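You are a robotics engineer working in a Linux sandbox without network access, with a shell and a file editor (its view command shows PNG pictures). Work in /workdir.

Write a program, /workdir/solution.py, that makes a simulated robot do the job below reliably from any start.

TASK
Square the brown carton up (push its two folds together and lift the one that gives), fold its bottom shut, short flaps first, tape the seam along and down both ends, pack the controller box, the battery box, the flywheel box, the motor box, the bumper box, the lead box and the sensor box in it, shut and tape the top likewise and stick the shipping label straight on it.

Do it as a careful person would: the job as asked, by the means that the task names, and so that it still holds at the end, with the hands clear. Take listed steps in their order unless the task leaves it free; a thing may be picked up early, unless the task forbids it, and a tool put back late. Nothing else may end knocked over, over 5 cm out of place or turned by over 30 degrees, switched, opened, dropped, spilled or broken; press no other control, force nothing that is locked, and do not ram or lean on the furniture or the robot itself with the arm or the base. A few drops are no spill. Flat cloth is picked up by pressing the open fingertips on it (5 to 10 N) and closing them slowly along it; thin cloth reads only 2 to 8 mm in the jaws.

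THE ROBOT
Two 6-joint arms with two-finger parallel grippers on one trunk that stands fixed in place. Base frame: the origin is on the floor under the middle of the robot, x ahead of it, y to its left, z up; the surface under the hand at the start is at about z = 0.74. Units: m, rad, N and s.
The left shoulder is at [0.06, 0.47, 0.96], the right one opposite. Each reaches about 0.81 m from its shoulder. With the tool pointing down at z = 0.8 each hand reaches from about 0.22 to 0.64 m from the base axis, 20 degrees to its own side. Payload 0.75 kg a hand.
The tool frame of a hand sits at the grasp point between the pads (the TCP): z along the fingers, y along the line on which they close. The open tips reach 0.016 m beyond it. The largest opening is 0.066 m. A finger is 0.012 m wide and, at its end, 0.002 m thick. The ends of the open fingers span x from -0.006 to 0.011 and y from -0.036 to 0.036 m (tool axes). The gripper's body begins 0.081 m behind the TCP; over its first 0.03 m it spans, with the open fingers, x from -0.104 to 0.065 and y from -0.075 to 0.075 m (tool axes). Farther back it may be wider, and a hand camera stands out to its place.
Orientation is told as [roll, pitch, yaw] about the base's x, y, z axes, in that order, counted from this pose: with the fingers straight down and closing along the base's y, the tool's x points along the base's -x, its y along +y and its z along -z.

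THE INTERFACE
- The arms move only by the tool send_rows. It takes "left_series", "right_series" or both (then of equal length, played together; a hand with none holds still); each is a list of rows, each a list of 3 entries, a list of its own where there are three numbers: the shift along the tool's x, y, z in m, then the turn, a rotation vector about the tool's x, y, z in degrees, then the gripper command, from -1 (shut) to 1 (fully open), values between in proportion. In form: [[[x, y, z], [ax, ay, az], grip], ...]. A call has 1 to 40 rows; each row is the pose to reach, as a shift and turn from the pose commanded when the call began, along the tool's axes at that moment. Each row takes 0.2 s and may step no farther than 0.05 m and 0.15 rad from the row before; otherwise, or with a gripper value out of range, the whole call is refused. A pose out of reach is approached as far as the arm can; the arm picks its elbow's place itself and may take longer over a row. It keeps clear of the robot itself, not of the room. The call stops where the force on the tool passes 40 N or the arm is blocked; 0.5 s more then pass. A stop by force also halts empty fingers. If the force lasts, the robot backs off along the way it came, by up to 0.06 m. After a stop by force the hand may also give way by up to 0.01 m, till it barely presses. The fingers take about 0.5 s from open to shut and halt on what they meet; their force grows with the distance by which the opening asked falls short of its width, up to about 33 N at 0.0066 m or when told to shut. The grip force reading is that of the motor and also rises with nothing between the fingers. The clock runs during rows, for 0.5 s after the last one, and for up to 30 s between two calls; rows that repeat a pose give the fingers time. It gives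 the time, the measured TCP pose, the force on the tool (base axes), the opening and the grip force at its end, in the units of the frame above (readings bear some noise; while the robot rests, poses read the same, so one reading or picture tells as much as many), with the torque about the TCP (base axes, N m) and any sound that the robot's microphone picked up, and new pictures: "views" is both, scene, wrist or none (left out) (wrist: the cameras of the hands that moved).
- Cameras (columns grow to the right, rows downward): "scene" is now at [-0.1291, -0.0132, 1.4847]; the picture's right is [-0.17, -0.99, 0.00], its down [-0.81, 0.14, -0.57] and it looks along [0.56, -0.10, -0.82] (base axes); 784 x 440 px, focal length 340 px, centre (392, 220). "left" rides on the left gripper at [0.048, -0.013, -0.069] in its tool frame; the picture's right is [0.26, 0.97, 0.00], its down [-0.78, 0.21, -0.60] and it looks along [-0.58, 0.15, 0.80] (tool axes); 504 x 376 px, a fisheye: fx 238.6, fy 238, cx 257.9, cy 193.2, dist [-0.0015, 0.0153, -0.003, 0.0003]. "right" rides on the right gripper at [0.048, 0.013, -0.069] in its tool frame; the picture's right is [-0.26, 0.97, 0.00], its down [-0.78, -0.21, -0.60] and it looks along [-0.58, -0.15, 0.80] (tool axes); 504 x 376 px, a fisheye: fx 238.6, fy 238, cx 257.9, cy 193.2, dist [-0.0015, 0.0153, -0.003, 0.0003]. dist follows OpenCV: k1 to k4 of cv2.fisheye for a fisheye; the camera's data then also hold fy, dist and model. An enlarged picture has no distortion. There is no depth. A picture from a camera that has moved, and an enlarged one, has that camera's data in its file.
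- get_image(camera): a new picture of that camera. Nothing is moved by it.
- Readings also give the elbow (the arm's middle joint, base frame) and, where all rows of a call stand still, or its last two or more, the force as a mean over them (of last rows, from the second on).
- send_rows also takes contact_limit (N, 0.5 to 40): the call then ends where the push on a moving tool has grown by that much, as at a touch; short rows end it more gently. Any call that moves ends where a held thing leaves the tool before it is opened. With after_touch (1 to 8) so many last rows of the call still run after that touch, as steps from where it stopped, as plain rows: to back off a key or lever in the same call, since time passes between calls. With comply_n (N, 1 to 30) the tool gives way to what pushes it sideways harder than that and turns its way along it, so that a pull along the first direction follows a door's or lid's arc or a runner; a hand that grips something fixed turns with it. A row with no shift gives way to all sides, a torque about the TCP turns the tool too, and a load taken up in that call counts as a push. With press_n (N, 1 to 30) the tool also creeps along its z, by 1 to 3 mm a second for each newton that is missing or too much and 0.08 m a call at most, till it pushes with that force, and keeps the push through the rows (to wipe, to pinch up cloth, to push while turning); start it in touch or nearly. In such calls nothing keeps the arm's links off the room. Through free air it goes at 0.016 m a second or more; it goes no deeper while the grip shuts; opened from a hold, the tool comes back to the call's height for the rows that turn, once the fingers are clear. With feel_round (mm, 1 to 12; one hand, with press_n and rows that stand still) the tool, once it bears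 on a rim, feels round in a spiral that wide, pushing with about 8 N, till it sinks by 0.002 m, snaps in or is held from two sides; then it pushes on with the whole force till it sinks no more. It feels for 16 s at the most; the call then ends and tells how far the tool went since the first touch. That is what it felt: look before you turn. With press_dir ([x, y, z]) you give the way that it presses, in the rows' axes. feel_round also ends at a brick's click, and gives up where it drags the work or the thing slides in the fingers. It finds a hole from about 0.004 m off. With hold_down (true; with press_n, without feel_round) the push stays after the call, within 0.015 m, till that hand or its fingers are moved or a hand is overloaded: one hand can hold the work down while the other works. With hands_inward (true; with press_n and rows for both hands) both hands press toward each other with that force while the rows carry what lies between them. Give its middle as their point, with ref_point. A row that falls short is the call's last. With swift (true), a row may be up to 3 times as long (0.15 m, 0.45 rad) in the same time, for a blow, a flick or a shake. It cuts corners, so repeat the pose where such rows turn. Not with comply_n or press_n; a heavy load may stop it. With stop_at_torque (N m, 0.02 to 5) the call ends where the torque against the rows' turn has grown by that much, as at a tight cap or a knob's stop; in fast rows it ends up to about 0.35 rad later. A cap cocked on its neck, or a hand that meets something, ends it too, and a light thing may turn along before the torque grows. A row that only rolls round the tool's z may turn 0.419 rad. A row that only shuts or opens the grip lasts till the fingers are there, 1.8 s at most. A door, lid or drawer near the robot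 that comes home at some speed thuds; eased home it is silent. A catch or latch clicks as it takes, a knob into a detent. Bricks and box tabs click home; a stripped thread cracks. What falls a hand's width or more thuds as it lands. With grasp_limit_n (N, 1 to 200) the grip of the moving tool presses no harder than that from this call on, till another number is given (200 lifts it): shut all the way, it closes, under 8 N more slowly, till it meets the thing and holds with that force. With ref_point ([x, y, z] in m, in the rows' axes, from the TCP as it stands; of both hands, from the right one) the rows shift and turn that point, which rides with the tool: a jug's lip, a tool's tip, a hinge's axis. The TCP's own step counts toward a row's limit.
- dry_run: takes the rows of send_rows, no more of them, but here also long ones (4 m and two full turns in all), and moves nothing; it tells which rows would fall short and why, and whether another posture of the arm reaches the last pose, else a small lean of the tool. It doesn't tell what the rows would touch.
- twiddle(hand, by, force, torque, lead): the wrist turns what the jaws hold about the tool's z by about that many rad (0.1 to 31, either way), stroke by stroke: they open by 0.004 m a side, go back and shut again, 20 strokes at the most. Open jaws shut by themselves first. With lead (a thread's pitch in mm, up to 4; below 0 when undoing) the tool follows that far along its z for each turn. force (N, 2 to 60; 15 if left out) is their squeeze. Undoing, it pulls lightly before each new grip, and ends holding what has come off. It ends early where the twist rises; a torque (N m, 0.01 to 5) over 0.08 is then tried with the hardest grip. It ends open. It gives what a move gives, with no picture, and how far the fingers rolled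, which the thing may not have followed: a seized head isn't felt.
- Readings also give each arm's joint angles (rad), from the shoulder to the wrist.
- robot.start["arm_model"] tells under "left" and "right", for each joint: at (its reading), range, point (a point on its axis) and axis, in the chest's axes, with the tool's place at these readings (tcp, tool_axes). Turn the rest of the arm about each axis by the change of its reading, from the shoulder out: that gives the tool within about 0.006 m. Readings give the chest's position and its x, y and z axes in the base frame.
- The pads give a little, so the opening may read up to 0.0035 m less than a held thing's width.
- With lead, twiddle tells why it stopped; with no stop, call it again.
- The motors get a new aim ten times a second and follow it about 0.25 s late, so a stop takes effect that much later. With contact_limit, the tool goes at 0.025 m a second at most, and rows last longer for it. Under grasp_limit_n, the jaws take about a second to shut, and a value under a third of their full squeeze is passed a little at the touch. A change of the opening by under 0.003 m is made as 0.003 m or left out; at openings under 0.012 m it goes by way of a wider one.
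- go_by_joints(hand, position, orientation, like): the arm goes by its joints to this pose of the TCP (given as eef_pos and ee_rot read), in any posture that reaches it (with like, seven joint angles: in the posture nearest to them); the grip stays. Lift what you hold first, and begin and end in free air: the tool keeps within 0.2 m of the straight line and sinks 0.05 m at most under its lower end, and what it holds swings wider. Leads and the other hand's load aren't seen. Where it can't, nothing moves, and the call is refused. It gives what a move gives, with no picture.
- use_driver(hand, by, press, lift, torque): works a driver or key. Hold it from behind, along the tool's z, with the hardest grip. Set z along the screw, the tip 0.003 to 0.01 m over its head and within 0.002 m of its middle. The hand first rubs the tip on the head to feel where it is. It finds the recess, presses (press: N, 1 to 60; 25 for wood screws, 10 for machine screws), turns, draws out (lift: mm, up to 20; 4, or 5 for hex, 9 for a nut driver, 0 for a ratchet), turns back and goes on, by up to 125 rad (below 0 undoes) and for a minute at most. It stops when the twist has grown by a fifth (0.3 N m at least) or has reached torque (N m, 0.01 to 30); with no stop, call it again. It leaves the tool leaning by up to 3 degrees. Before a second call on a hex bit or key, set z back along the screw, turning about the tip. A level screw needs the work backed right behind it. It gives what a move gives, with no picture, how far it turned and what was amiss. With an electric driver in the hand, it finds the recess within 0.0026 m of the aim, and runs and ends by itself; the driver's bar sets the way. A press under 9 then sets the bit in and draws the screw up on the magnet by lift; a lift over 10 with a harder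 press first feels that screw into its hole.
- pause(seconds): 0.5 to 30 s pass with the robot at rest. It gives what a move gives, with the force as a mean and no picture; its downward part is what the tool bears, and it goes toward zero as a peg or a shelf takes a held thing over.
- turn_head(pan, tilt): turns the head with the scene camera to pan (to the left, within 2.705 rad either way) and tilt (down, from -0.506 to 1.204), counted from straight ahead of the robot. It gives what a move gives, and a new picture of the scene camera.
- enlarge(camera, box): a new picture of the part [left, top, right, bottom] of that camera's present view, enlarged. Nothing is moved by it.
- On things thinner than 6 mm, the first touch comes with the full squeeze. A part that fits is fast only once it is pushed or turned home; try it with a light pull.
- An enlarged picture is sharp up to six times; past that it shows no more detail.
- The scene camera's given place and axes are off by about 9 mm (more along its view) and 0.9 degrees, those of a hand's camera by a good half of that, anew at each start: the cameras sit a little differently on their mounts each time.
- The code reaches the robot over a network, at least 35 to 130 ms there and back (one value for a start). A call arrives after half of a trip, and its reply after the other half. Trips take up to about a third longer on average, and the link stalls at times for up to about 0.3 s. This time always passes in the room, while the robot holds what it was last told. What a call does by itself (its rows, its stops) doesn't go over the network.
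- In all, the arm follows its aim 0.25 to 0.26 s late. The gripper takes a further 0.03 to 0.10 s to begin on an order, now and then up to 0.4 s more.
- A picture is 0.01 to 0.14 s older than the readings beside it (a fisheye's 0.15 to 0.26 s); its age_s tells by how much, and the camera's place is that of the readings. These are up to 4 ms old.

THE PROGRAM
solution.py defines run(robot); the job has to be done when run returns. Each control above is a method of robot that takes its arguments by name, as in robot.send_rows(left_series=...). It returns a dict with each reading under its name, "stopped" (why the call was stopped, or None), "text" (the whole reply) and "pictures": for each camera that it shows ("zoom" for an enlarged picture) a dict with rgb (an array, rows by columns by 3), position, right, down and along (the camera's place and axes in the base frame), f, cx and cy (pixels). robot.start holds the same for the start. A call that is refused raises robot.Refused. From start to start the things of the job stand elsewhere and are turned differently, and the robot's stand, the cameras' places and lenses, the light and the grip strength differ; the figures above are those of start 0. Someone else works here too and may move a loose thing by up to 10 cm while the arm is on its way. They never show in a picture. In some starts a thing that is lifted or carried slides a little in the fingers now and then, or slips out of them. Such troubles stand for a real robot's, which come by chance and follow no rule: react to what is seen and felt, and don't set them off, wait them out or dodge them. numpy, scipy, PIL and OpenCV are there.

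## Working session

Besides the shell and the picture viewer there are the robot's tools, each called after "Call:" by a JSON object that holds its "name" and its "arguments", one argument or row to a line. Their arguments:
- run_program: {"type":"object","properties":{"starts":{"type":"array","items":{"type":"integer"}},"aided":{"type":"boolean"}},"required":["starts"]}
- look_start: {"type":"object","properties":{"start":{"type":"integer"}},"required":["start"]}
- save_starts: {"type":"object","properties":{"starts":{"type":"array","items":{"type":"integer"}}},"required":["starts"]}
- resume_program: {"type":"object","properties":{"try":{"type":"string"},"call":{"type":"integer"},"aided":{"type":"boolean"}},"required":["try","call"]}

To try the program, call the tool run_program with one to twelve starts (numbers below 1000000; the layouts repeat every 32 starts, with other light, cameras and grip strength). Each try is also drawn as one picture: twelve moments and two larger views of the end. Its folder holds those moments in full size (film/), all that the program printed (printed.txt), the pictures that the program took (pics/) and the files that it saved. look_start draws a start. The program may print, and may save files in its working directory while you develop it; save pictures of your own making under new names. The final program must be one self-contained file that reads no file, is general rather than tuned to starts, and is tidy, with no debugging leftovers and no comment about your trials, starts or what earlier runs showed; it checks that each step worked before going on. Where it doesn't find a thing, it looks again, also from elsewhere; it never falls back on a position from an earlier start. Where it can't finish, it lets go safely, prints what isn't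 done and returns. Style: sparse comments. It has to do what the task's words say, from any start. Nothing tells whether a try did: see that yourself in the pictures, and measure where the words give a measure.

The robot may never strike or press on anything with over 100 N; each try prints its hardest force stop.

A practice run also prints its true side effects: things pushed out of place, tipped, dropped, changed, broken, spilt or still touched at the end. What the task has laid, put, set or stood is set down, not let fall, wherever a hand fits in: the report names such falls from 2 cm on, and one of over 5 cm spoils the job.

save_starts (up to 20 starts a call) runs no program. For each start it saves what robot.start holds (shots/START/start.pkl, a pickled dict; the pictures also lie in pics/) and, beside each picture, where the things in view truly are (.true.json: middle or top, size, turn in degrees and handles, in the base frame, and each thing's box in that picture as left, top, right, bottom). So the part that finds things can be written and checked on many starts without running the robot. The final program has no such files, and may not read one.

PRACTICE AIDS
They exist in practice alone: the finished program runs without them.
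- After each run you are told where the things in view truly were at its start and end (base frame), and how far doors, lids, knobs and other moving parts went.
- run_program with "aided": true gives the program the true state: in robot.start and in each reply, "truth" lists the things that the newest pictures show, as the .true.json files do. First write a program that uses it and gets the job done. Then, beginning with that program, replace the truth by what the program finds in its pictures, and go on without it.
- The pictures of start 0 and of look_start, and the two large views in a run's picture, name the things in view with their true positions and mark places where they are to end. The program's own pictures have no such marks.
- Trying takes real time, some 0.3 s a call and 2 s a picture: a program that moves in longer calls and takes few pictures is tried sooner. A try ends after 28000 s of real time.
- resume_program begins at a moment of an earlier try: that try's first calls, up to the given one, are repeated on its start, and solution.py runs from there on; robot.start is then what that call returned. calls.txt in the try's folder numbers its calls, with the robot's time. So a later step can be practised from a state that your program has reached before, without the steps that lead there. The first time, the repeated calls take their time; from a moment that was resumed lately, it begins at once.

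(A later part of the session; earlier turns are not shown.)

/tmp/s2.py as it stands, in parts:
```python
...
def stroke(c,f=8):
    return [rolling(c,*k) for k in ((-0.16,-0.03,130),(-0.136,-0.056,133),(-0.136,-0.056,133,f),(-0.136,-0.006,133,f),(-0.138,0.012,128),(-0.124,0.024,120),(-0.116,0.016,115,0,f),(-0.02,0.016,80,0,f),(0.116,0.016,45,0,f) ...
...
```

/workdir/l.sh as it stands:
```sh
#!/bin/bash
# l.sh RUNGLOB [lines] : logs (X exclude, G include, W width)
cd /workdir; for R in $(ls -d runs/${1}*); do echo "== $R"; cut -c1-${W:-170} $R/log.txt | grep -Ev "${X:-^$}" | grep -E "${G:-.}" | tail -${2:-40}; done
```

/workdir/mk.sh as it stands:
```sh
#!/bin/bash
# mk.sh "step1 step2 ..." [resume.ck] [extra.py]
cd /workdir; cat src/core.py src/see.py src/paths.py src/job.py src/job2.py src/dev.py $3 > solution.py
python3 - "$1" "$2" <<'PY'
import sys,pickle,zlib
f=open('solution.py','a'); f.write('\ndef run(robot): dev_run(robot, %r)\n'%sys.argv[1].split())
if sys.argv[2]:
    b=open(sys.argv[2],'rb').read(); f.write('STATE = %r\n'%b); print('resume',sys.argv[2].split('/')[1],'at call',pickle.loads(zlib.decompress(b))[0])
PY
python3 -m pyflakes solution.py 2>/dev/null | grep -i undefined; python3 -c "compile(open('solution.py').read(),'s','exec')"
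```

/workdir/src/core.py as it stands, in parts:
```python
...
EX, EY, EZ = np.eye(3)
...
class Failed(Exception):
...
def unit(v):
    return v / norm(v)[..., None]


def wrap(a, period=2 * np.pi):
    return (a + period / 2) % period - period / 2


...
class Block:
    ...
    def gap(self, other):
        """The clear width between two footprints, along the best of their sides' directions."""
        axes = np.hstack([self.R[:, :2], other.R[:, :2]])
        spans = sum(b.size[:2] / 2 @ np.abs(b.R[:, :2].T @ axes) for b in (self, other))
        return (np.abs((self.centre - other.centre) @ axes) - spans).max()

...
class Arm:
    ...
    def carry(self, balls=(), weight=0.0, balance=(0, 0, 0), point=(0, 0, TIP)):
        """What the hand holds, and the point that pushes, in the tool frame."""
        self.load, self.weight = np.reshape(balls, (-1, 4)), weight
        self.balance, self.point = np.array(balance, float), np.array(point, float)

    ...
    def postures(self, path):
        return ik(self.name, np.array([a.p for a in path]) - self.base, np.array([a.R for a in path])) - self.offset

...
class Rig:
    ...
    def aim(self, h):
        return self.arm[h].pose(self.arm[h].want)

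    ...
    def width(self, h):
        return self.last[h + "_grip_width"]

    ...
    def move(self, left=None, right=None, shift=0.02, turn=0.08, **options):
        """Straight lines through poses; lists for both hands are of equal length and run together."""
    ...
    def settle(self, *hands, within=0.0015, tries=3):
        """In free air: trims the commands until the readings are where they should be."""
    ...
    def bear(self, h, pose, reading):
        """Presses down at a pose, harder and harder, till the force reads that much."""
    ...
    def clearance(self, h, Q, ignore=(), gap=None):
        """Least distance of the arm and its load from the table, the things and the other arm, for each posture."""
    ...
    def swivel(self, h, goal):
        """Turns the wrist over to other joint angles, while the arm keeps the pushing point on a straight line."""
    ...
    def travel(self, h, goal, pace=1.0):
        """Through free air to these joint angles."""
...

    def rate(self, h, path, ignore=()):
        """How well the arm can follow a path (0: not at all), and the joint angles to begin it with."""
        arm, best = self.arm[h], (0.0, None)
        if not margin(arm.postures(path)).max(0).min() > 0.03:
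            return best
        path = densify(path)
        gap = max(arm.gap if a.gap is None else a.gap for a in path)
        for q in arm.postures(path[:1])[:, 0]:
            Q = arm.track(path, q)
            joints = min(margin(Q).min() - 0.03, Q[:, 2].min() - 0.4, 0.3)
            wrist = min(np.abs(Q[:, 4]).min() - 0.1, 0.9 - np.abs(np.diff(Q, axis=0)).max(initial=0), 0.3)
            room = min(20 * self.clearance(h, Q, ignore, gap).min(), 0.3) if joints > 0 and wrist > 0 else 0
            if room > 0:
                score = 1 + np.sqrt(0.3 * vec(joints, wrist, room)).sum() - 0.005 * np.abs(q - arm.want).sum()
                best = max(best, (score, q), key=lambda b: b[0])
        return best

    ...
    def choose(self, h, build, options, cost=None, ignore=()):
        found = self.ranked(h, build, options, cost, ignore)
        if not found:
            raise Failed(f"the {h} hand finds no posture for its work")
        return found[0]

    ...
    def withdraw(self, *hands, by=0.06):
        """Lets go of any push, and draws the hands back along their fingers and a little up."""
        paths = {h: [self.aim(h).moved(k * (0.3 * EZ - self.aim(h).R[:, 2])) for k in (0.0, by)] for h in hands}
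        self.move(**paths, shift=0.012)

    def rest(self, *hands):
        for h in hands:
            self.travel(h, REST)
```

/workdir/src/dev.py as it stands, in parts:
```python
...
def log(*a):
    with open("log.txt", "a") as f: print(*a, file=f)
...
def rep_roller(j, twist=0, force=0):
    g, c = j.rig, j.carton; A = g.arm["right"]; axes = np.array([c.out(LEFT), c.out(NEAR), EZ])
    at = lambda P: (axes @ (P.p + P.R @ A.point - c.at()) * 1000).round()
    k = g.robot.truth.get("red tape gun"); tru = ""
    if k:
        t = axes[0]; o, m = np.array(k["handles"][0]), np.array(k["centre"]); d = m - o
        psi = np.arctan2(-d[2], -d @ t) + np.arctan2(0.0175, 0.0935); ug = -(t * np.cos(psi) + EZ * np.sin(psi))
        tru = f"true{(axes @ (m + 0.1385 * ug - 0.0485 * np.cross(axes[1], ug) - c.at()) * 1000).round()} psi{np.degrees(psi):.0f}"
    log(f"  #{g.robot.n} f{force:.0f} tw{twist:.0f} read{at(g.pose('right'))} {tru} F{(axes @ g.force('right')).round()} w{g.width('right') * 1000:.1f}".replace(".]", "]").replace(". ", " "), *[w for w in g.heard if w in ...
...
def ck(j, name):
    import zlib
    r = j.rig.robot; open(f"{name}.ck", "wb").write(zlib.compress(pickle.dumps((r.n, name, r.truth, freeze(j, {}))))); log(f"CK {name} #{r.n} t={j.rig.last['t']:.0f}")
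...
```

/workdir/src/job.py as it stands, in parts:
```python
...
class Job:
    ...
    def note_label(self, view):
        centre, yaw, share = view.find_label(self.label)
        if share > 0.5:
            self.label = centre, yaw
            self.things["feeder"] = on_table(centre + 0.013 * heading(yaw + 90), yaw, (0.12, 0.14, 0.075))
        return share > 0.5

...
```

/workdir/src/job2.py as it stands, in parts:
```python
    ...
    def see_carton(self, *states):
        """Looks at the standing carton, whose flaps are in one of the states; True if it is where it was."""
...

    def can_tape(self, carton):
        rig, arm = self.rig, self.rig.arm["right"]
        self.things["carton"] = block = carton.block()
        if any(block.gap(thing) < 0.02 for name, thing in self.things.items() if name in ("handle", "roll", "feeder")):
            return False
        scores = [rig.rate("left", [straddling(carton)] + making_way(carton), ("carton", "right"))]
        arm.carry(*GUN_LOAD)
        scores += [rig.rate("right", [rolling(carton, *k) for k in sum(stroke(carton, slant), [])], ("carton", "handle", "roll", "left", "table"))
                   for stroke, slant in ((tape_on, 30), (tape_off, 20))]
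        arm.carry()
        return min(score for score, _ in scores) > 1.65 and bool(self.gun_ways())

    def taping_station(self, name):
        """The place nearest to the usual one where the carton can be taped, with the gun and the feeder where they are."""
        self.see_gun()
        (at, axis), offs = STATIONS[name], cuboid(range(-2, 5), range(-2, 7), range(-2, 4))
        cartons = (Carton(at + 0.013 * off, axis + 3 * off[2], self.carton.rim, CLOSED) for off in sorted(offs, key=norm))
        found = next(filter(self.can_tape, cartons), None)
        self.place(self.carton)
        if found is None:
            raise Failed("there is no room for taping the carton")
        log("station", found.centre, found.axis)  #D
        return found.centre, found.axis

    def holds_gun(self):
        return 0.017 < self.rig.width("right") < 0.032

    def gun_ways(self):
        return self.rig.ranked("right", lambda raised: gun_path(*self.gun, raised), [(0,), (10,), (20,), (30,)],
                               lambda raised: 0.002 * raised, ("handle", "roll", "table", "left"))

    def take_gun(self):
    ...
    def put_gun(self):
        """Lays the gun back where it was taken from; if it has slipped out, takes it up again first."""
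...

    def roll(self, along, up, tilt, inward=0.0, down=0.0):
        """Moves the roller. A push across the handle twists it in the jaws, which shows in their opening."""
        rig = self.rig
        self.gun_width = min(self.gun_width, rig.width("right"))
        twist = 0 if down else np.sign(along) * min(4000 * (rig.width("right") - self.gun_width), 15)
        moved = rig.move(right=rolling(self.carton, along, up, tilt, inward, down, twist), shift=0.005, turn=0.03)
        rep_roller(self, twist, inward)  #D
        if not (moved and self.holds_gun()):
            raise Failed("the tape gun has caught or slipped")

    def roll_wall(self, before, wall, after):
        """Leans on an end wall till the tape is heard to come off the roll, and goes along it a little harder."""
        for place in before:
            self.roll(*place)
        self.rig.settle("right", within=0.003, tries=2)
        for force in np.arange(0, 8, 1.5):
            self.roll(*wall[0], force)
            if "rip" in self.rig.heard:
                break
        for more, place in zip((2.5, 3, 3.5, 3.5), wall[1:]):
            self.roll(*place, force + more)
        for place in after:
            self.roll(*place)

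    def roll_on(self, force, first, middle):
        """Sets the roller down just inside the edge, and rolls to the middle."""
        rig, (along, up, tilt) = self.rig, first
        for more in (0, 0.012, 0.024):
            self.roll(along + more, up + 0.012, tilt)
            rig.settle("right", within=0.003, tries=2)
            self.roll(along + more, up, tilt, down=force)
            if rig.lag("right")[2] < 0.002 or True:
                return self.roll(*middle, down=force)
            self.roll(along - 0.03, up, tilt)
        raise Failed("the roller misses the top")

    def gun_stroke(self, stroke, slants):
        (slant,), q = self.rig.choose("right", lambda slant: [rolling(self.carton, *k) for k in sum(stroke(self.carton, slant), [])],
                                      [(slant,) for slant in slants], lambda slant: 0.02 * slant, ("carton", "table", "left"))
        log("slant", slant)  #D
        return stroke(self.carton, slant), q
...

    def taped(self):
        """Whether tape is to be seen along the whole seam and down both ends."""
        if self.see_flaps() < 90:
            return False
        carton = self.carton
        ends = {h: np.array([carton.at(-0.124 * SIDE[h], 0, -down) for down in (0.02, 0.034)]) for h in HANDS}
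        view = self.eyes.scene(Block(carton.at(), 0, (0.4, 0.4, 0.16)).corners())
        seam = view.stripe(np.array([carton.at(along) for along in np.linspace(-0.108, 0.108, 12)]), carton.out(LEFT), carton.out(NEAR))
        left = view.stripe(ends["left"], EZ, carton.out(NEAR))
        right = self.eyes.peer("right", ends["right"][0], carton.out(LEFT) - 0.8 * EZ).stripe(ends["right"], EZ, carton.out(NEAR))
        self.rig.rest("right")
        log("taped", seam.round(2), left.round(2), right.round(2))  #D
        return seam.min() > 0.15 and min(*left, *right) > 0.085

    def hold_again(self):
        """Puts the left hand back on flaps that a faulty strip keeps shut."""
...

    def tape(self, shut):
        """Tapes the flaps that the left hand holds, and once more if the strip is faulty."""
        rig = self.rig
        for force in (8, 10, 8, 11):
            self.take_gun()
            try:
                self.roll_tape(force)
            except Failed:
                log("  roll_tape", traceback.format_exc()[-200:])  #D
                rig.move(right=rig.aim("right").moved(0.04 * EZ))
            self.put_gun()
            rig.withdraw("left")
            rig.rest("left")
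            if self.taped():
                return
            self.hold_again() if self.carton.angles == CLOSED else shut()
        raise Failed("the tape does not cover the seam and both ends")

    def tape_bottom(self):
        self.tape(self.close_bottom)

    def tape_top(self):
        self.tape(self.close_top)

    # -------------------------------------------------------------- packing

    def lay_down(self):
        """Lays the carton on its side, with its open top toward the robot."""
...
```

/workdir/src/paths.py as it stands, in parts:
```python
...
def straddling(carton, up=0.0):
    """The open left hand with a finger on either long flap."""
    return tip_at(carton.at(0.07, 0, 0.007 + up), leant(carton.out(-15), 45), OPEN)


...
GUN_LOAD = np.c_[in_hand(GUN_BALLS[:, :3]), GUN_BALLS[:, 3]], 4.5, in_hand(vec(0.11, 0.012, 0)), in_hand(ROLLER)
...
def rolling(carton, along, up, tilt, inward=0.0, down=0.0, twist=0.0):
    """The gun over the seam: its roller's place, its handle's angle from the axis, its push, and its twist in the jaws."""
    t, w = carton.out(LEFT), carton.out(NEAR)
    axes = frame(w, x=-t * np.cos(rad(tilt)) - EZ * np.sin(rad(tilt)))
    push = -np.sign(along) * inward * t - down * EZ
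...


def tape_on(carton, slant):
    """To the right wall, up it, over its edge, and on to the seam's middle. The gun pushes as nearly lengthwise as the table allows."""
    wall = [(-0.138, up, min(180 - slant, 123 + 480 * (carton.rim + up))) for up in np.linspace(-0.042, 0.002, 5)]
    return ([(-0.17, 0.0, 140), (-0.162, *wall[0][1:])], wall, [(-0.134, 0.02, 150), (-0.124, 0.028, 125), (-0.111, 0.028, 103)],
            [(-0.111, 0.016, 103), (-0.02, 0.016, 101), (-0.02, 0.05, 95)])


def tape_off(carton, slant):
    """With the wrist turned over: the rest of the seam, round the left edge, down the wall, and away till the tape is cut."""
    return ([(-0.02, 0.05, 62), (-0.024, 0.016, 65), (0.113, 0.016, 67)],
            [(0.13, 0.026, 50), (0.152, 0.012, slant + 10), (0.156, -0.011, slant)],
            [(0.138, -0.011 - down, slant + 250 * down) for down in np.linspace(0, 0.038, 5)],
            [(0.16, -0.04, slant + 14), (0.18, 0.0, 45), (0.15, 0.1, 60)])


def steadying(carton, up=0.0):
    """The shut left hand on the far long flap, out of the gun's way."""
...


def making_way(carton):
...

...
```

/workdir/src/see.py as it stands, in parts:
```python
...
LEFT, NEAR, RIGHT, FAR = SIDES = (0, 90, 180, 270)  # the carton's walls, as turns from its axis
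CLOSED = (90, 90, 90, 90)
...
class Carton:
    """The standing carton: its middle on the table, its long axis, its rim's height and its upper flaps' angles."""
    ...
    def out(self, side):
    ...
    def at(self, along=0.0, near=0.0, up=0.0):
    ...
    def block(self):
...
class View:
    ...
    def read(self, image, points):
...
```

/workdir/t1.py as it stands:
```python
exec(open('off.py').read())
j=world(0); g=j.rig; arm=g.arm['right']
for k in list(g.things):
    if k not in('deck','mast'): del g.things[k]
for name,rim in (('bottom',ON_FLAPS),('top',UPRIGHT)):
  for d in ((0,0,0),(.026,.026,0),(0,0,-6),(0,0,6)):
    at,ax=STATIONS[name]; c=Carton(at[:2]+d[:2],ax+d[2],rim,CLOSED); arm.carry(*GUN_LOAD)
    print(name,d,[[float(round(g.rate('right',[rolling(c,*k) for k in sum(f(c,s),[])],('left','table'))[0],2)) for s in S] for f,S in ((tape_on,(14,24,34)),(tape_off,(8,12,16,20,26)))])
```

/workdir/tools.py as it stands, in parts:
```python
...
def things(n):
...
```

```bash
cd /workdir && python3 - <<'E'
p=open('src/paths.py').read()
p=p.replace("[(-0.02, 0.05, 62), (-0.024, 0.016, 65), (0.113, 0.016, 67)]","[(-0.02, 0.05, 60), (-0.024, 0.016, 62), (0.113, 0.016, 72)]")
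p=p.replace("[(-0.111, 0.016, 103), (-0.02, 0.016, 101), (-0.02, 0.05, 95)]","[(-0.111, 0.016, 100), (-0.02, 0.016, 102), (-0.02, 0.05, 100)]").replace("(-0.111, 0.028, 103)","(-0.111, 0.028, 100)")
open('src/paths.py','w').write(p)
p=open('src/job.py').read()
p=p.replace("yaw, (0.12, 0.14, 0.075))","yaw, (0.135, 0.155, 0.085))")
open('src/job.py','w').write(p)
p=open('src/job2.py').read()
a=p.index('    def roll('); b=p.index('    def taped(')
p=p[:a]+'''    def roll(self, along, up, tilt, inward=0.0, down=0.0):
        """Moves the roller; True if tape is heard to come off. The gun's twist in the jaws shows in their opening."""
        rig = self.rig
        self.gun_width = min(self.gun_width, rig.width("right"))
        twist = 0 if down else np.sign(along) * min(4000 * (rig.width("right") - self.gun_width), 15)
        pose = rolling(self.carton, along, up, tilt, inward, down, twist)
        moved = rig.move(right=pose.moved(self.droop * self.carton.out(NEAR), push=pose.push), shift=0.005, turn=0.03)
        rep_roller(self, twist, inward)  #D
        if not (moved and self.holds_gun()):
            raise Failed("the tape gun has caught or slipped")
        return "rip" in rig.heard

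    def roll_wall(self, before, wall, after, insist):
        """Leans on an end wall till the tape takes, and goes along it a little harder; False if it gives up."""
        for place in before:
            self.roll(*place)
        self.rig.settle("right", within=0.003, tries=2)
        force = next((force for force in np.arange(0, 9, 1.5) if self.roll(*wall[0], force)), None)
        if force is None and not insist:
            self.roll(*before[-1])
            return False
        for more, place in zip((2.5, 3, 3.5, 3.5), wall[1:]):
            self.roll(*place, more + (4 if force is None else force))
        for place in after:
            self.roll(*place)
        return True

    def gun_stroke(self, stroke, slants, cost):
        (slant,), q = self.rig.choose("right", lambda slant: [rolling(self.carton, *k) for k in sum(stroke(self.carton, slant), [])],
                                      [(slant,) for slant in slants], lambda slant: cost * slant, ("carton", "table", "left"))
        log("slant", slant)  #D
        return stroke(self.carton, slant), q

    def roll_on(self, force):
        """Lays tape up the right end and on to the seam's middle; False if none comes off."""
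        rig = self.rig
        (*end, (first, middle, _)), q = self.gun_stroke(tape_on, (20, 28, 36, 44), 0.008)
        rig.travel("right", q, pace=0.7)
        for self.droop in (0, 0.014, 0.028):
            if self.roll_wall(*end, insist=False):
                rig.settle("right", within=0.003, tries=2)
                self.roll(*first, down=force)
                return self.roll(*middle, down=force)
        return False

    def roll_off(self, force):
        """The left hand makes way, the right wrist turns over, and the gun lays the rest of the strip."""
        rig = self.rig
        rig.move(left=making_way(self.carton), shift=0.01)
        rig.bear("left", steadying(self.carton), 20)
        self.roll(*tape_on(self.carton, 0)[-1][-1])
        self.see_carton()
        (seam, *end), q = self.gun_stroke(tape_off, (8, 12, 16, 20, 26, 32, 38), 0.02)
        if rig.swivel("right", q):
            for place in seam[1:]:
                self.roll(*place, down=force)
            self.roll_wall(*end, insist=True)

'''+p[b:]
a=p.index('    def tape(self'); b=p.index('    def tape_bottom(')
p=p[:a]+'''    def tape(self, shut):
        """Tapes the flaps that the left hand holds, and once more if the strip is faulty."""
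        rig = self.rig
        for force in (6, 8, 6, 9, 7):
            self.take_gun()
            rig.bear("left", straddling(self.carton), 23)
            begun = False
            try:
                begun = self.roll_on(force)
                if begun:
                    self.roll_off(force)
            except Failed:
                log("  roll_tape", traceback.format_exc()[-200:])  #D
            if rig.clearance("right", rig.arm["right"].want[None], ("left",))[0] < 0.01:
                rig.move(right=rig.aim("right").moved(0.03 * EZ + 0.02 * unit(rig.aim("right").p - self.carton.at())), shift=0.01)
            self.put_gun()
            if begun:
                rig.withdraw("left")
                rig.rest("left")
                if self.taped():
                    return
                self.hold_again() if self.carton.angles == CLOSED else shut()
            else:
                self.see_carton()
        raise Failed("the tape does not cover the seam and both ends")

'''+p[b:]
open('src/job2.py','w').write(p)
E
grep -n "gun_home" src/job.py; sed -i 's/self.gun_home, self.gun_width = None, 0.0/self.gun_home, self.gun_width, self.droop = None, 0.0, 0.0/' src/job.py; ./mk.sh "close_bottom tape_bottom" runs/091_start3/close_bottom.ck
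```

```text
58:        self.gun = self.gun_home = self.gun_width = None
resume 091_start3 at call 238
```

Call:
{"name": "resume_program", "arguments": {
  "try": "091_start3",
  "call": 238,
  "aided": true
}}

```text
start 3: the program ran to its end; ended at 1080 s after 300 calls; force stops 1, the hardest at 40 N; side effects: sp carton back bottom is still touched; sp carton front bottom is still touched; picture: runs/096_start3/film.png
truly, at the start (base frame, m): brown carton middle [0.489, -0.05, 0.742], turned -92.0 degrees; controller box middle [0.505, 0.13, 0.752], turned -101.0 degrees; brown carton inside top [0.444, -0.049, 0.828], turned -92.0 degrees; battery box middle [0.381, 0.266, 0.756], turned 0.0 degrees; flywheel box middle [0.304, 0.369, 0.75], turned 136.0 degrees; motor box middle [0.312, 0.184, 0.759], turned 14.0 degrees; bumper box middle [0.422, 0.351, 0.754], turned 41.0 degrees; lead box middle [0.595, 0.228, 0.753], turned -96.0 degrees; sensor box middle [0.404, 0.164, 0.751], turned 42.0 degrees; shipping label middle [0.668, -0.286, 0.815], turned -66.0 degrees; brown carton front bottom flap middle [0.395, -0.048, 0.742], turned to 0.0 degrees (shut 90.0, open 0.0); brown carton left bottom flap middle [0.4, -0.013, 0.749], turned to 0.0 degrees (shut 90.0, open 0.0); brown carton back bottom flap middle [0.39, -0.217, 0.752], turned to 0.0 degrees (shut 90.0, open 0.0); brown carton right bottom flap middle [0.393, -0.253, 0.745], turned to -0.0 degrees (shut 90.0, open 0.0); brown carton left wall middle [0.49, -0.015, 0.749], turned to 2.0 degrees (shut 90.0, open 0.0); brown carton back wall middle [0.484, -0.22, 0.752], turned to 178.0 degrees (shut 90.0, open 0.0)
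truly, at the end (base frame, m): brown carton middle [0.269, -0.003, 0.876], turned -88.0 degrees; controller box middle [0.529, 0.48, 0.752], turned 0.0 degrees; brown carton inside top [0.356, 0.0, 0.921], turned -88.0 degrees; battery box middle [0.381, 0.266, 0.756], turned 0.0 degrees; flywheel box middle [0.304, 0.369, 0.75], turned 136.0 degrees; motor box middle [0.318, 0.479, 0.759], turned 91.0 degrees; bumper box middle [0.422, 0.351, 0.754], turned 41.0 degrees; lead box middle [0.595, 0.228, 0.753], turned -96.0 degrees; sensor box middle [0.422, 0.477, 0.751], turned 90.0 degrees; shipping label middle [0.668, -0.286, 0.815], turned -66.0 degrees; brown carton left bottom flap middle [0.352, 0.077, 0.92], turned to 93.8 degrees (shut 90.0, open 0.0); brown carton left wall middle [0.352, 0.12, 0.876], turned to 88.4 degrees (shut 90.0, open 0.0); brown carton front bottom flap middle [0.313, -0.001, 0.927], turned to 90.2 degrees (shut 90.0, open 0.0); brown carton back bottom flap middle [0.4, -0.003, 0.927], turned to 90.4 degrees (shut 90.0, open 0.0); brown carton back wall middle [0.443, -0.001, 0.876], turned to 91.6 degrees (shut 90.0, open 0.0); brown carton left top flap middle [0.352, 0.12, 0.786], turned to 0.0 degrees (shut 90.0, open 0.0)
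truly, parts that move: brown carton front bottom flap turns from 90 (shut) to 0 (open) degrees: 0 at the start, 0 to 90.5 on the way, 90.2 at the end; brown carton left bottom flap turns from 90 (shut) to 0 (open) degrees: 0 at the start, 0 to 94.8 on the way, 93.8 at the end; brown carton back bottom flap turns from 90 (shut) to 0 (open) degrees: 0 at the start, 0 to 90.5 on the way, 90.4 at the end; brown carton right bottom flap turns from 90 (shut) to 0 (open) degrees: -0 at the start, -0 to 96 on the way, 94 at the end; brown carton left wall turns from 90 (shut) to 0 (open) degrees: 2 at the start, 2 to 88.4 on the way, 88.4 at the end; brown carton back wall turns from 90 (shut) to 0 (open) degrees: 178 at the start, 91.6 to 178 on the way, 91.6 at the end; brown carton left top flap turns from 90 (shut) to 0 (open) degrees: 0 at the start, 0 to 0 on the way, 0 at the end; brown carton right wall turns from 90 (shut) to 0 (open) degrees: 88.3 at the start, 88.3 to 88.3 on the way, 88.3 at the end
```

```bash
cd /workdir && X='gun share|drag|pinch|REFUSED|jump' ./l.sh 096 500 | sed -n 2,44p | cut -c1-100; G='taped|FAIL|STOP|roll_tape' ./l.sh 096 30
```

```text
gun #249 t=541 r tip[ 0.39  -0.423  0.752] e[-1.  0. -1.] r[ 0. -0. -0.] F[-3. -1.  1.] w22.3
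slant 20
  #258 f0 tw-0 read[-174    3   -2] true[-175    7   -4] psi139 F[ 4  3 -4] w21.8
  #259 f0 tw-0 read[-163    2  -44] true[-166    6  -46] psi159 F[ 6  3 -3] w21.8
  #261 f0 tw-0 read[-138   -1  -43] true[-139    5  -46] psi160 F[-5 -3 -6] w21.8
  #262 f2 tw-0 read[-136   -2  -45] true[-139    4  -47] psi160 F[-7 -4 -6] w21.8
  #263 f3 tw-0 read[-136   -3  -45] true[-138    5  -45] psi160 F[-9 -3 -6] w21.8 rip
  #264 f6 tw-0 read[-134   -3  -35] true[-138    5  -45] psi158 F[-10  -3  -6] w22.3
  #265 f6 tw-2 read[-131   -2  -19] true[-138    5  -41] psi154 F[-9 -4 -7] w23.4
  #266 f6 tw-6 read[-125    0    6] true[-139    6  -38] psi147 F[-8 -3 -6] w25.0
  #267 f6 tw-13 read[-121    1   34] true[-139    7  -17] psi144 F[-12  -3  -6] w25.9 rip rip
  #268 f0 tw-15 read[-108    1   62] true[-131    6   20] psi138 F[-0 -1 -6] w25.4
  #269 f0 tw-14 read[-83  -1  55] true[-108    3   31] psi117 F[-3 -3 -3] w23.8
  #270 f0 tw-8 read[-80  -0  31] true[-96   1  22] psi97 F[-2 -4 -3] w22.5
  #272 f0 tw0 read[-104   -6   22] true[-108    7   16] psi101 F[-0  0 10] w22.0 rip
  #273 f0 tw0 read[-16  -4  21] true[-20   8  16] psi102 F[-3 -3  8] w21.8 rip rip
  #279 f0 tw-0 read[-18   1  53] true[-22   8  49] psi99 F[-1  0 -7] w21.8
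   carton [ 0.393 -0.135] 135 (90, 90, 90, 90) share 0.79 err [ 7. -1.] 1 tilt None bb90 bw92 fb90 l
slant 8
swivel [29. 29. 29. 30. 30. 31. 31. 32.]
  #282 f0 tw0 read[-26  -3  14] true[-39   8  16] psi57 F[ 3 -1 11] w22.1 rip
  #283 f0 tw0 read[109   1  14] true[92 12 17] psi67 F[-2  3  4] w22.5 rip rip rip rip
  #284 f0 tw3 read[126   4  33] true[125  13  31] psi52 F[-3  3 -5] w21.8
  #285 f0 tw0 read[154   3  10] true[153  13   9] psi21 F[-5  3 -4] w21.8
  #286 f0 tw0 read[158   2 -12] true[157  12 -14] psi11 F[-6  3 -4] w21.8
  #288 f0 tw0 read[143  -1 -14] true[142  11 -19] psi10 F[ 9 -4 -6] w22.0
  #289 f2 tw1 read[139  -0 -12] true[142  14 -25] psi12 F[ 9 -3 -5] w22.5
  #290 f3 tw3 read[133  -2  -5] true[141  14 -33] psi17 F[ 7 -4 -5] w23.6
  #291 f4 tw7 read[127  -1   7] true[141  15 -33] psi21 F[10 -3 -6] w24.7
  #292 f6 tw12 read[120  -2  19] true[142  17 -33] psi25 F[12 -3 -5] w26.5
  #293 f8 tw15 read[110  -1  29] true[133  18 -25] psi26 F[11 -3 -7] w26.5 snap rip
  #294 f10 tw15 read[102   2  20] true[126  19 -32] psi27 F[12 -2 -4] w26.5
  #295 f10 tw15 read[94  3 10] true[121  19 -41] psi29 F[11 -2 -4] w26.5 rip
  #296 f11 tw15 read[93  2  1] true[121  18 -50] psi32 F[11 -3 -5] w26.5
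  #297 f11 tw15 read[ 90   1 -12] true[122  17 -61] psi34 F[10 -2 -5] w26.5
  #298 f0 tw15 read[129   1  -1] true[163  19 -47] psi38 F[-4  3 -4] w26.5
  #299 f0 tw15 read[134   1  21] true[180  18  -8] psi60 F[ 4 -3 -4] w26.3
  #300 f0 tw15 read[ 98  -1 110] true[132   9  94] psi70 F[ 0 -1 -6] w24.1 snap
   carton [ 0.409 -0.149] 139 (90, 90, 90, 90) share 0.87 err [7. 0.] 1 tilt None bb90 bw92 fb90 lb9
taped [0.52 0.49 0.5  0.49 0.49 0.5  0.51 0.5  0.49 0.5  0.49 0.03] [0.03 0.16] [0.26 0.25]
   carton [ 0.409 -0.149] 139 (90, 90, 90, 90) share 0.89 err [7. 0.] 1 tilt None bb90 bw92 fb90 lb9
gun #337 t=724 r tip[ 0.406 -0.422  0.752] e[ 3. -1. -0.] r[ 0.  0. -0.] F[-3. -0.  2.] w22.1
slant 36
== runs/096_start3
taped [0.52 0.49 0.5  0.49 0.49 0.5  0.51 0.5  0.49 0.5  0.49 0.03] [0.03 0.16] [0.26 0.25]
  roll_tape ^^^^^^^^^^^^^^^^^^^^^^^^^^^^^
   #504 send_rows STOP stopped in row 1 (right hand): the force on the tool passed its limit at 40 N (the readings are from after the stop); th
  roll_tape ^^^^^^^^^^^^^^^^^^^^^^^^^^^^^
FAIL #537 tape_bottom:1975>tape:1972 Failed('the tape does not cover the seam and both ends')
```

```bash
cd /workdir && python3 - <<'E'
p=open('src/dev.py').read()
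p=p.replace('''        t = axes[0]; o, m''','''        ins = g.robot.truth["brown carton inside"]; tc = Carton(np.array(ins["top"][:2]), c.axis + wrap(ins["yaw"] - c.axis, 180), c.rim); A2 = np.array([tc.out(LEFT), tc.out(NEAR), EZ])
        t = A2[0]; o, m''').replace("(axes @ (m + 0.1385 * ug - 0.0485 * np.cross(axes[1], ug) - c.at()) * 1000).round()} psi{np.degrees(psi):.0f}","(A2 @ (m + 0.1385 * ug - 0.0485 * np.cross(A2[1], ug) + A2[1] * (d @ A2[1]) * 1.48 - tc.at()) * 1000).round()} psi{np.degrees(psi):.0f} yw{np.degrees(d @ A2[1] / 0.095):.0f}")
open('src/dev.py','w').write(p)
E
cat > x1.py <<'E'

def exp(j):
    rig = j.rig; j.take_gun(); rig.bear("left", straddling(j.carton), 23); j.roll_on(6)
    rig.move(left=making_way(j.carton), shift=0.01); rig.bear("left", steadying(j.carton), 24)
    j.roll(*tape_on(j.carton, 0)[-1][-1]); j.see_carton()
    (seam, *end), q = j.gun_stroke(tape_off, (20,), 0.02); rig.swivel("right", q)
    ck(j, "mid")
    global log
    keep = log
    for z, psi, lat in ((-.008,12,0),(-.008,12,-.008),(-.008,28,0),(-.028,12,0),(-.028,12,-.008),(-.028,28,0),(-.018,20,-.008),(-.045,20,-.008)):
        j.droop = lat; lines = []; log = lambda *a: lines.append(" ".join(map(str, a)))
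        j.roll(.12, .14, 80); j.roll(.16,.02,psi+10); j.roll(.156, z, psi); rig.settle("right")
        for f in np.arange(0, 7, 1.5):
            if j.roll(.138, z, psi, f): break
        log = keep; log("--", z, psi, lat); [log(l) for l in [l for l in lines[3:] if "read" in l][-3:]]
        j.roll(.16, z, psi)
E
./mk.sh "close_bottom exp" runs/091_start3/close_bottom.ck x1.py
```

```text
resume 091_start3 at call 238
```

Call:
{"name": "resume_program", "arguments": {
  "try": "091_start3",
  "call": 238,
  "aided": true
}}

```text
start 3: the program ran to its end; ended at 957 s after 165 calls; force stops 0; side effects: sp carton back bottom is still touched; sp gun is still touched; picture: runs/097_start3/film.png
truly, at the start (base frame, m): brown carton middle [0.489, -0.05, 0.742], turned -92.0 degrees; controller box middle [0.505, 0.13, 0.752], turned -101.0 degrees; brown carton inside top [0.444, -0.049, 0.828], turned -92.0 degrees; battery box middle [0.381, 0.266, 0.756], turned 0.0 degrees; flywheel box middle [0.304, 0.369, 0.75], turned 136.0 degrees; motor box middle [0.312, 0.184, 0.759], turned 14.0 degrees; bumper box middle [0.422, 0.351, 0.754], turned 41.0 degrees; lead box middle [0.595, 0.228, 0.753], turned -96.0 degrees; sensor box middle [0.404, 0.164, 0.751], turned 42.0 degrees; shipping label middle [0.668, -0.286, 0.815], turned -66.0 degrees; brown carton front bottom flap middle [0.395, -0.048, 0.742], turned to 0.0 degrees (shut 90.0, open 0.0); brown carton left bottom flap middle [0.4, -0.013, 0.749], turned to 0.0 degrees (shut 90.0, open 0.0); brown carton back bottom flap middle [0.39, -0.217, 0.752], turned to 0.0 degrees (shut 90.0, open 0.0); brown carton right bottom flap middle [0.393, -0.253, 0.745], turned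 to -0.0 degrees (shut 90.0, open 0.0); brown carton left wall middle [0.49, -0.015, 0.749], turned to 2.0 degrees (shut 90.0, open 0.0); brown carton back wall middle [0.484, -0.22, 0.752], turned to 178.0 degrees (shut 90.0, open 0.0)
truly, at the end (base frame, m): brown carton middle [0.268, 0.001, 0.876], turned -87.0 degrees; controller box middle [0.529, 0.48, 0.752], turned 0.0 degrees; brown carton inside top [0.355, 0.006, 0.919], turned -87.0 degrees; battery box middle [0.381, 0.266, 0.756], turned 0.0 degrees; flywheel box middle [0.304, 0.369, 0.75], turned 136.0 degrees; motor box middle [0.318, 0.479, 0.759], turned 91.0 degrees; bumper box middle [0.422, 0.351, 0.754], turned 41.0 degrees; lead box middle [0.595, 0.228, 0.753], turned -96.0 degrees; sensor box middle [0.422, 0.477, 0.751], turned 90.0 degrees; shipping label middle [0.668, -0.286, 0.815], turned -66.0 degrees; brown carton right bottom flap middle [0.361, -0.076, 0.918], turned to 93.7 degrees (shut 90.0, open 0.0); brown carton back bottom flap middle [0.399, 0.003, 0.924], turned to 90.4 degrees (shut 90.0, open 0.0); brown carton back wall middle [0.441, 0.005, 0.872], turned to 91.7 degrees (shut 90.0, open 0.0); brown carton right wall middle [0.361, -0.119, 0.874], turned to 88.3 degrees (shut 90.0, open 0.0); red tape gun middle [0.234, 0.028, 1.013], turned -45.0 degrees; brown carton front bottom flap middle [0.312, 0.003, 0.927], turned to 89.0 degrees (shut 90.0, open 0.0)
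truly, parts that move: brown carton front bottom flap turns from 90 (shut) to 0 (open) degrees: 0 at the start, 0 to 90.4 on the way, 89 at the end; brown carton left bottom flap turns from 90 (shut) to 0 (open) degrees: 0 at the start, 0 to 93.9 on the way, 93.9 at the end; brown carton back bottom flap turns from 90 (shut) to 0 (open) degrees: 0 at the start, 0 to 90.4 on the way, 90.4 at the end; brown carton right bottom flap turns from 90 (shut) to 0 (open) degrees: -0 at the start, -0 to 93.7 on the way, 93.7 at the end; brown carton left wall turns from 90 (shut) to 0 (open) degrees: 2 at the start, 2 to 88.4 on the way, 88.3 at the end; brown carton back wall turns from 90 (shut) to 0 (open) degrees: 178 at the start, 91.6 to 178 on the way, 91.7 at the end; brown carton left top flap turns from 90 (shut) to 0 (open) degrees: 0 at the start, 0 to 0 on the way, 0 at the end; brown carton right wall turns from 90 (shut) to 0 (open) degrees: 88.2 at the start, 88.2 to 88.3 on the way, 88.3 at the end
```

```bash
cd /workdir && X='gun share|drag|pinch|REFUSED|jump|read.1[56]' ./l.sh 097 500 | sed -n '6,$p' | cut -c1-100
```

```text
  #271 f0 tw-0 read[-173    2   -3] true[-182   -5   -0] psi139 yw-1 F[ 5  4 -5] w21.8
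  #272 f0 tw-0 read[-163    1  -43] true[-172   -4  -43] psi159 yw-0 F[ 5  4 -3] w21.8
  #274 f0 tw-0 read[-138   -1  -44] true[-147   -7  -46] psi159 yw-1 F[-5 -5 -6] w21.8
  #275 f2 tw-0 read[-135   -2  -44] true[-145   -8  -46] psi159 yw-1 F[-4 -4 -6] w21.8
  #276 f3 tw-0 read[-132   -2  -45] true[-141   -7  -45] psi160 yw-1 F[-8 -3 -6] w21.8 rip
  #277 f6 tw-0 read[-131   -2  -36] true[-141   -5  -42] psi158 yw-0 F[-9 -3 -6] w22.1
  #278 f6 tw-1 read[-130   -1  -22] true[-142   -6  -31] psi157 yw-1 F[-8 -2 -7] w22.3 rip
  #279 f6 tw-2 read[-129   -2   -8] true[-142   -8  -20] psi156 yw-2 F[-10  -1  -6] w22.7
  #280 f6 tw-4 read[-127    1    9] true[-142   -6  -11] psi154 yw-1 F[-10  -1  -6] w23.2 rip
  #281 f0 tw-6 read[-127   -1   35] true[-144   -4   18] psi144 yw-0 F[-2 -2 -6] w23.2
  #282 f0 tw-6 read[-110    0   36] true[-129   -9   30] psi121 yw-2 F[-4 -4 -3] w22.7
  #283 f0 tw-4 read[-98  -0  28] true[-112  -13   29] psi98 yw-3 F[-2 -4 -3] w22.1
  #285 f0 tw0 read[-107   -3   14] true[-117  -11   16] psi100 yw-3 F[-1  0  7] w22.0 rip
  #286 f0 tw0 read[-17  -1  13] true[-28  -8  16] psi102 yw-3 F[-2 -2  5] w22.0 rip rip
  #296 f0 tw-1 read[-16  -1  52] true[-27  -8  56] psi99 yw-3 F[ 0 -0 -6] w22.0
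   carton [ 0.392 -0.133] 134 (90, 90, 90, 90) share 0.80 err [ 6. -1.] 1 tilt None bb90 bw92 fb90 l
slant 20
swivel [ 27. -24. -39. -33. -29. -24.  10.  22.]
CK mid #299 t=634
-- -0.008 12 0
  #309 f3 tw4 read[123  -1  -0] true[-90  40  18] psi7 yw-38 F[ 2 -1  2] w22.9
  #310 f4 tw4 read[118  -1  -1] true[-92  39  15] psi7 yw-38 F[ 6 -3 -2] w22.9
  #311 f6 tw4 read[114  -1  -1] true[-95  35  17] psi7 yw-38 F[ 4 -2 -2] w22.9
-- -0.008 12 -0.008
  #323 f3 tw4 read[124  -8   0] true[-85  36  18] psi7 yw-38 F[ 5 -4 -3] w22.9
  #324 f4 tw4 read[120  -6   1] true[-89  35  18] psi7 yw-38 F[ 6 -2 -2] w22.9
  #325 f6 tw4 read[116  -7  -0] true[-90  32  18] psi7 yw-38 F[ 4 -3 -3] w22.9
-- -0.008 28 0
  #337 f3 tw5 read[118  -1  -0] true[-88  26  11] psi26 yw-36 F[ 5 -3  2] w23.0
  #338 f4 tw5 read[112   1   0] true[-93  23  10] psi25 yw-36 F[ 5 -4 -2] w23.0
  #339 f6 tw5 read[108   1   1] true[-94  21  10] psi26 yw-35 F[ 5 -3 -0] w23.0
  #340 f0 tw5 read[148   2   0] true[-66  44  10] psi26 yw-36 F[-5  4  1] w23.0
-- -0.028 12 0
  #349 f3 tw10 read[117   2  -9] true[-105   35   18] psi4 yw-38 F[ 4 -3 -2] w23.8
  #350 f4 tw8 read[115   2  -9] true[-106   34   20] psi3 yw-38 F[ 1 -0  2] w23.6
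  #351 f6 tw7 read[112   1 -10] true[-108   32   21] psi2 yw-38 F[ 2 -1  2] w23.6
  #352 f0 tw7 read[149   3 -12] true[-82  55  20] psi2 yw-38 F[-6  3  2] w23.8
-- -0.028 12 -0.008
  #360 f3 tw7 read[120  -6 -15] true[-102   27   21] psi2 yw-38 F[ 5 -3 -2] w23.8
  #361 f4 tw8 read[115  -7 -15] true[-106   25   21] psi2 yw-38 F[ 5 -3 -2] w23.8
  #362 f6 tw8 read[111  -6 -14] true[-108   21   21] psi2 yw-38 F[ 5 -3 -3] w23.8
  #363 f0 tw8 read[149  -4 -13] true[-80  45  21] psi2 yw-39 F[-5  3  0] w23.6
-- -0.028 28 0
  #374 f3 tw9 read[112  -1  -9] true[-110    4   10] psi23 yw-39 F[ 4 -3 -2] w23.9
  #375 f4 tw8 read[111  -1  -9] true[-111    3    9] psi23 yw-39 F[ 4 -3  0] w23.9
  #376 f6 tw8 read[105   0  -9] true[-116   -1   10] psi22 yw-39 F[ 4 -3 -0] w23.9
  #377 f0 tw8 read[145   1  -8] true[-87  26  10] psi23 yw-39 F[-3  2  0] w23.8
-- -0.018 20 -0.008
  #386 f3 tw5 read[121  -8  -8] true[-103   13   15] psi12 yw-40 F[ 1 -0  2] w23.0
  #387 f4 tw5 read[118  -9  -9] true[-105    9   14] psi12 yw-39 F[ 5 -3  2] w23.0
  #388 f6 tw5 read[112  -7  -9] true[-111    5   16] psi11 yw-39 F[ 5 -2  0] w23.0
-- -0.045 20 -0.008
  #400 f3 tw11 read[109  -6 -21] true[-122    5   19] psi8 yw-39 F[ 2 -1  2] w24.5
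  #401 f4 tw11 read[106  -6 -21] true[-124    2   18] psi8 yw-39 F[ 3 -3  1] w24.5
  #402 f6 tw11 read[100  -5 -21] true[-128   -1   17] psi8 yw-39 F[ 4 -4 -0] w24.5
  #403 f0 tw11 read[138  -3 -22] true[-102   23   18] psi8 yw-40 F[-5  4  1] w24.7
CK exp #403 t=957
DONE
```

```bash
cd /workdir && python3 - <<'E'
p=open('src/core.py').read()
p=p.replace("def rate(self, h, path, ignore=()):","def rate(self, h, path, ignore=(), wrists=(0, 1)):").replace("arm.postures(path[:1])[:, 0]","arm.postures(path[:1])[wrists, 0]")
open('src/core.py','w').write(p)
p=open('src/job2.py').read()
a=p.index('    def gun_stroke('); b=p.index('    def roll_on(')
p=p[:a]+'''    def gun_stroke(self, stroke, slants, cost):
        """The stroke with the handle as level as the room allows, and its first joint angles."""
        rated = [(*self.rate_stroke(self.carton, stroke, slant), slant) for slant in slants]
        score, q, slant = max(rated, key=lambda r: r[0] - cost * r[2])
        if not score:
            raise Failed("the tape gun has no room")
        log("slant", slant)  #D
        return stroke(self.carton, slant), q

'''+p[b:]
a=p.index('    def can_tape('); b=p.index('    def taping_station(')
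p=p[:a]+'''    def rate_stroke(self, carton, stroke, slant):
        path = [rolling(carton, *place) for part in stroke(carton, slant) for place in part]
        return self.rig.rate("right", path, ("carton", "handle", "roll", "table", "left"), [int(stroke is tape_on)])

    def can_tape(self, carton):
        rig, arm = self.rig, self.rig.arm["right"]
        self.things["carton"] = block = carton.block()
        if any(block.gap(thing) < 0.02 for name, thing in self.things.items() if name in ("handle", "roll", "feeder")):
            return False
        scores = [rig.rate("left", [straddling(carton)] + making_way(carton), ("carton", "right"))]
        arm.carry(*GUN_LOAD)
        scores += [self.rate_stroke(carton, tape_on, 30), self.rate_stroke(carton, tape_off, 20)]
        arm.carry()
        return min(score for score, _ in scores) > 1.65 and bool(self.gun_ways())

'''+p[b:]
open('src/job2.py','w').write(p)
E
sed -i "s/g.rate('right',\[rolling(c,\*k) for k in sum(f(c,s),\[\])\],('left','table'))/j.rate_stroke(c,f,s)/" t1.py; python3 t1.py; ./mk.sh "close_bottom exp" runs/091_start3/close_bottom.ck x1.py
```

```text
bottom (0, 0, 0) [[1.83, 1.86, 1.86], [1.72, 1.79, 1.83, 1.86, 1.87]]
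bottom (0.026, 0.026, 0) [[1.78, 1.85, 1.85], [0.0, 0.0, 0.0, 1.74, 1.83]]
bottom (0, 0, -6) [[1.77, 1.77, 1.77], [0.0, 0.0, 0.0, 0.0, 0.0]]
bottom (0, 0, 6) [[1.69, 1.81, 1.86], [0.0, 0.0, 0.0, 1.71, 1.84]]
top (0, 0, 0) [[1.85, 1.87, 1.87], [0.0, 0.0, 1.77, 1.84, 1.87]]
top (0.026, 0.026, 0) [[1.82, 1.86, 1.86], [0.0, 0.0, 1.7, 1.77, 1.84]]
top (0, 0, -6) [[1.81, 1.81, 1.81], [0.0, 0.0, 0.0, 1.68, 1.8]]
top (0, 0, 6) [[1.78, 1.82, 1.86], [0.0, 0.0, 0.0, 0.0, 1.76]]
resume 091_start3 at call 238
```

Call:
{"name": "resume_program", "arguments": {
  "try": "091_start3",
  "call": 238,
  "aided": true
}}

```text
start 3: the program ran to its end; ended at 900 s after 131 calls; force stops 0; side effects: sp carton back bottom is still touched; sp gun is still touched; picture: runs/098_start3/film.png
truly, at the start (base frame, m): brown carton middle [0.489, -0.05, 0.742], turned -92.0 degrees; controller box middle [0.505, 0.13, 0.752], turned -101.0 degrees; brown carton inside top [0.444, -0.049, 0.828], turned -92.0 degrees; battery box middle [0.381, 0.266, 0.756], turned 0.0 degrees; flywheel box middle [0.304, 0.369, 0.75], turned 136.0 degrees; motor box middle [0.312, 0.184, 0.759], turned 14.0 degrees; bumper box middle [0.422, 0.351, 0.754], turned 41.0 degrees; lead box middle [0.595, 0.228, 0.753], turned -96.0 degrees; sensor box middle [0.404, 0.164, 0.751], turned 42.0 degrees; shipping label middle [0.668, -0.286, 0.815], turned -66.0 degrees; brown carton front bottom flap middle [0.395, -0.048, 0.742], turned to 0.0 degrees (shut 90.0, open 0.0); brown carton left bottom flap middle [0.4, -0.013, 0.749], turned to 0.0 degrees (shut 90.0, open 0.0); brown carton back bottom flap middle [0.39, -0.217, 0.752], turned to 0.0 degrees (shut 90.0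, open 0.0); brown carton right bottom flap middle [0.393, -0.253, 0.745], turned to -0.0 degrees (shut 90.0, open 0.0); brown carton left wall middle [0.49, -0.015, 0.749], turned to 2.0 degrees (shut 90.0, open 0.0); brown carton back wall middle [0.484, -0.22, 0.752], turned to 178.0 degrees (shut 90.0, open 0.0)
truly, at the end (base frame, m): brown carton middle [0.324, -0.194, 0.876], turned -46.0 degrees; controller box middle [0.529, 0.48, 0.752], turned 0.0 degrees; brown carton inside top [0.387, -0.134, 0.921], turned -46.0 degrees; battery box middle [0.381, 0.266, 0.756], turned 0.0 degrees; flywheel box middle [0.304, 0.369, 0.75], turned 136.0 degrees; motor box middle [0.318, 0.479, 0.759], turned 91.0 degrees; bumper box middle [0.422, 0.351, 0.754], turned 41.0 degrees; lead box middle [0.595, 0.228, 0.753], turned -96.0 degrees; sensor box middle [0.422, 0.477, 0.751], turned 90.0 degrees; shipping label middle [0.668, -0.286, 0.815], turned -66.0 degrees; brown carton back bottom flap middle [0.421, -0.107, 0.927], turned to 90.4 degrees (shut 90.0, open 0.0); brown carton back wall middle [0.453, -0.077, 0.876], turned to 91.6 degrees (shut 90.0, open 0.0); brown carton left bottom flap middle [0.333, -0.079, 0.92], turned to 93.9 degrees (shut 90.0, open 0.0); red tape gun middle [0.22, 0.028, 0.992], turned -46.0 degrees; brown carton front bottom flap middle [0.355, -0.164, 0.929], turned to 88.0 degrees (shut 90.0, open 0.0); brown carton left wall middle [0.304, -0.047, 0.876], turned to 88.4 degrees (shut 90.0, open 0.0)
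truly, parts that move: brown carton front bottom flap turns from 90 (shut) to 0 (open) degrees: 0 at the start, 0 to 90.5 on the way, 88 at the end; brown carton left bottom flap turns from 90 (shut) to 0 (open) degrees: 0 at the start, 0 to 95 on the way, 93.9 at the end; brown carton back bottom flap turns from 90 (shut) to 0 (open) degrees: 0 at the start, 0 to 90.4 on the way, 90.4 at the end; brown carton right bottom flap turns from 90 (shut) to 0 (open) degrees: -0 at the start, -0 to 93.7 on the way, 93.7 at the end; brown carton left wall turns from 90 (shut) to 0 (open) degrees: 2 at the start, 2 to 88.4 on the way, 88.4 at the end; brown carton back wall turns from 90 (shut) to 0 (open) degrees: 178 at the start, 91.6 to 178 on the way, 91.6 at the end; brown carton left top flap turns from 90 (shut) to 0 (open) degrees: 0 at the start, 0 to 0 on the way, 0 at the end
```

```bash
cd /workdir && X='gun share|drag|pinch|REFUSED|jump|read.1[56]|f0 tw[0-9]* read.14' ./l.sh 098 500 | sed -n '/swivel/,$p' | cut -c1-100
```

```text
swivel [29. 29. 29. 30. 30. 31. 31. 32.]
CK mid #281 t=607
-- -0.008 12 0
-- -0.008 12 -0.008
  #298 f0 tw0 read[139 -10 -10] true[137  -8 -11] psi13 yw-2 F[ 9 -4 -6] w22.0
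  #299 f2 tw1 read[138  -9  -8] true[137  -8 -13] psi14 yw-2 F[ 8 -3 -6] w22.1 rip
-- -0.008 28 0
  #311 f3 tw2 read[129  -0  -8] true[136   4 -20] psi33 yw-1 F[ 8 -3 -4] w23.0
  #312 f4 tw5 read[120  -0  -0] true[136   8 -23] psi37 yw0 F[ 7 -3 -5] w23.9
  #313 f6 tw8 read[107  -0  10] true[136  14 -25] psi42 yw2 F[ 6 -3 -6] w25.6
  #314 f0 tw15 read[124   2  26] true[153  16 -10] psi42 yw2 F[-4  2 -3] w25.6
-- -0.028 12 0
  #322 f2 tw6 read[131  -1 -14] true[136  10 -42] psi21 yw-0 F[ 8 -4 -5] w23.4
  #323 f3 tw6 read[127  -1 -13] true[135  13 -45] psi23 yw1 F[ 8 -3 -6] w23.9
  #324 f4 tw8 read[124  -1  -7] true[136  15 -45] psi25 yw1 F[11 -3 -5] w24.7 rip
-- -0.028 12 -0.008
  #331 f0 tw4 read[134  -8 -18] true[136  14 -46] psi20 yw2 F[ 7 -3 -5] w22.9
  #332 f2 tw4 read[134 -10 -20] true[138  15 -49] psi22 yw2 F[ 9 -3 -5] w22.9
  #333 f3 tw4 read[133 -10 -19] true[137  15 -49] psi22 yw2 F[ 9 -3 -6] w23.0 rip
-- -0.028 28 0
  #345 f3 tw4 read[126  -0 -20] true[137  19 -46] psi37 yw2 F[ 8 -3 -4] w22.9
  #346 f4 tw4 read[122  -1 -20] true[136  19 -49] psi38 yw2 F[ 8 -3 -5] w23.6
  #347 f6 tw7 read[112  -1 -13] true[136  22 -51] psi42 yw3 F[ 9 -4 -4] w25.2
  #348 f0 tw14 read[127   1   6] true[151  23 -34] psi42 yw3 F[-4  3 -5] w25.2
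-- -0.018 20 -0.008
  #355 f2 tw4 read[132 -10 -11] true[137   0 -40] psi29 yw-1 F[ 7 -3 -4] w22.9
  #356 f3 tw4 read[129 -10  -9] true[136   6 -42] psi30 yw0 F[ 9 -4 -3] w23.2
  #357 f4 tw6 read[124 -11  -5] true[136   3 -46] psi33 yw-1 F[ 6 -2 -4] w24.5 rip
  #358 f0 tw11 read[138  -8  13] true[150   6 -28] psi32 yw0 F[-4  3 -4] w24.5
-- -0.045 20 -0.008
  #366 f3 tw4 read[130  -9 -36] true[136   3 -71] psi31 yw-1 F[ 8 -4 -5] w23.6
  #367 f4 tw7 read[122 -10 -28] true[135   3 -72] psi34 yw-0 F[ 9 -3 -6] w25.0
  #368 f6 tw13 read[113 -10 -18] true[136  10 -71] psi38 yw1 F[13 -3 -6] w27.4
  #369 f0 tw15 read[130  -8  -4] true[148  12 -55] psi35 yw2 F[-4  4 -5] w26.1
CK exp #369 t=900
DONE
```

```bash
cd /workdir && cat > x1.py <<'E'

def exp(j):
    rig = j.rig
    A = [(.113,.016,72,0,6), (.128,.016,58,0,6), (.138,.008,42,2,4), (.140,-.004,28,3,1), (.138,-.016,20,5), (.138,-.03,22,6), (.138,-.045,25,6), (.138,-.058,28,6)]
    B = [(.125,.016,72,0,6), (.135,.022,50), (.148,.008,30), (.148,-.008,20), (.138,-.016,20,3), (.138,-.03,22,6), (.138,-.045,25,7), (.138,-.058,28,7)]
    for V in (A, B, A, B):
        log("--")
        rig.move(right=rolling(j.carton, .0, .05, 62), shift=.015); rig.move(right=rolling(j.carton, 0, .016, 62, 0, 6), shift=.005)
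        for k in V:
            rig.move(right=rolling(j.carton, *k), shift=.005, turn=.03); rep_roller(j, 0, (k + (0,))[3])
        rig.move(right=[rolling(j.carton, *k) for k in ((0.16, -0.04, 34), (0.18, 0.0, 45), (0.15, 0.1, 60), (.1, .12, 75))], shift=.01)
E
./mk.sh "mid exp" runs/098_start3/mid.ck x1.py
```

```text
resume 098_start3 at call 281
```

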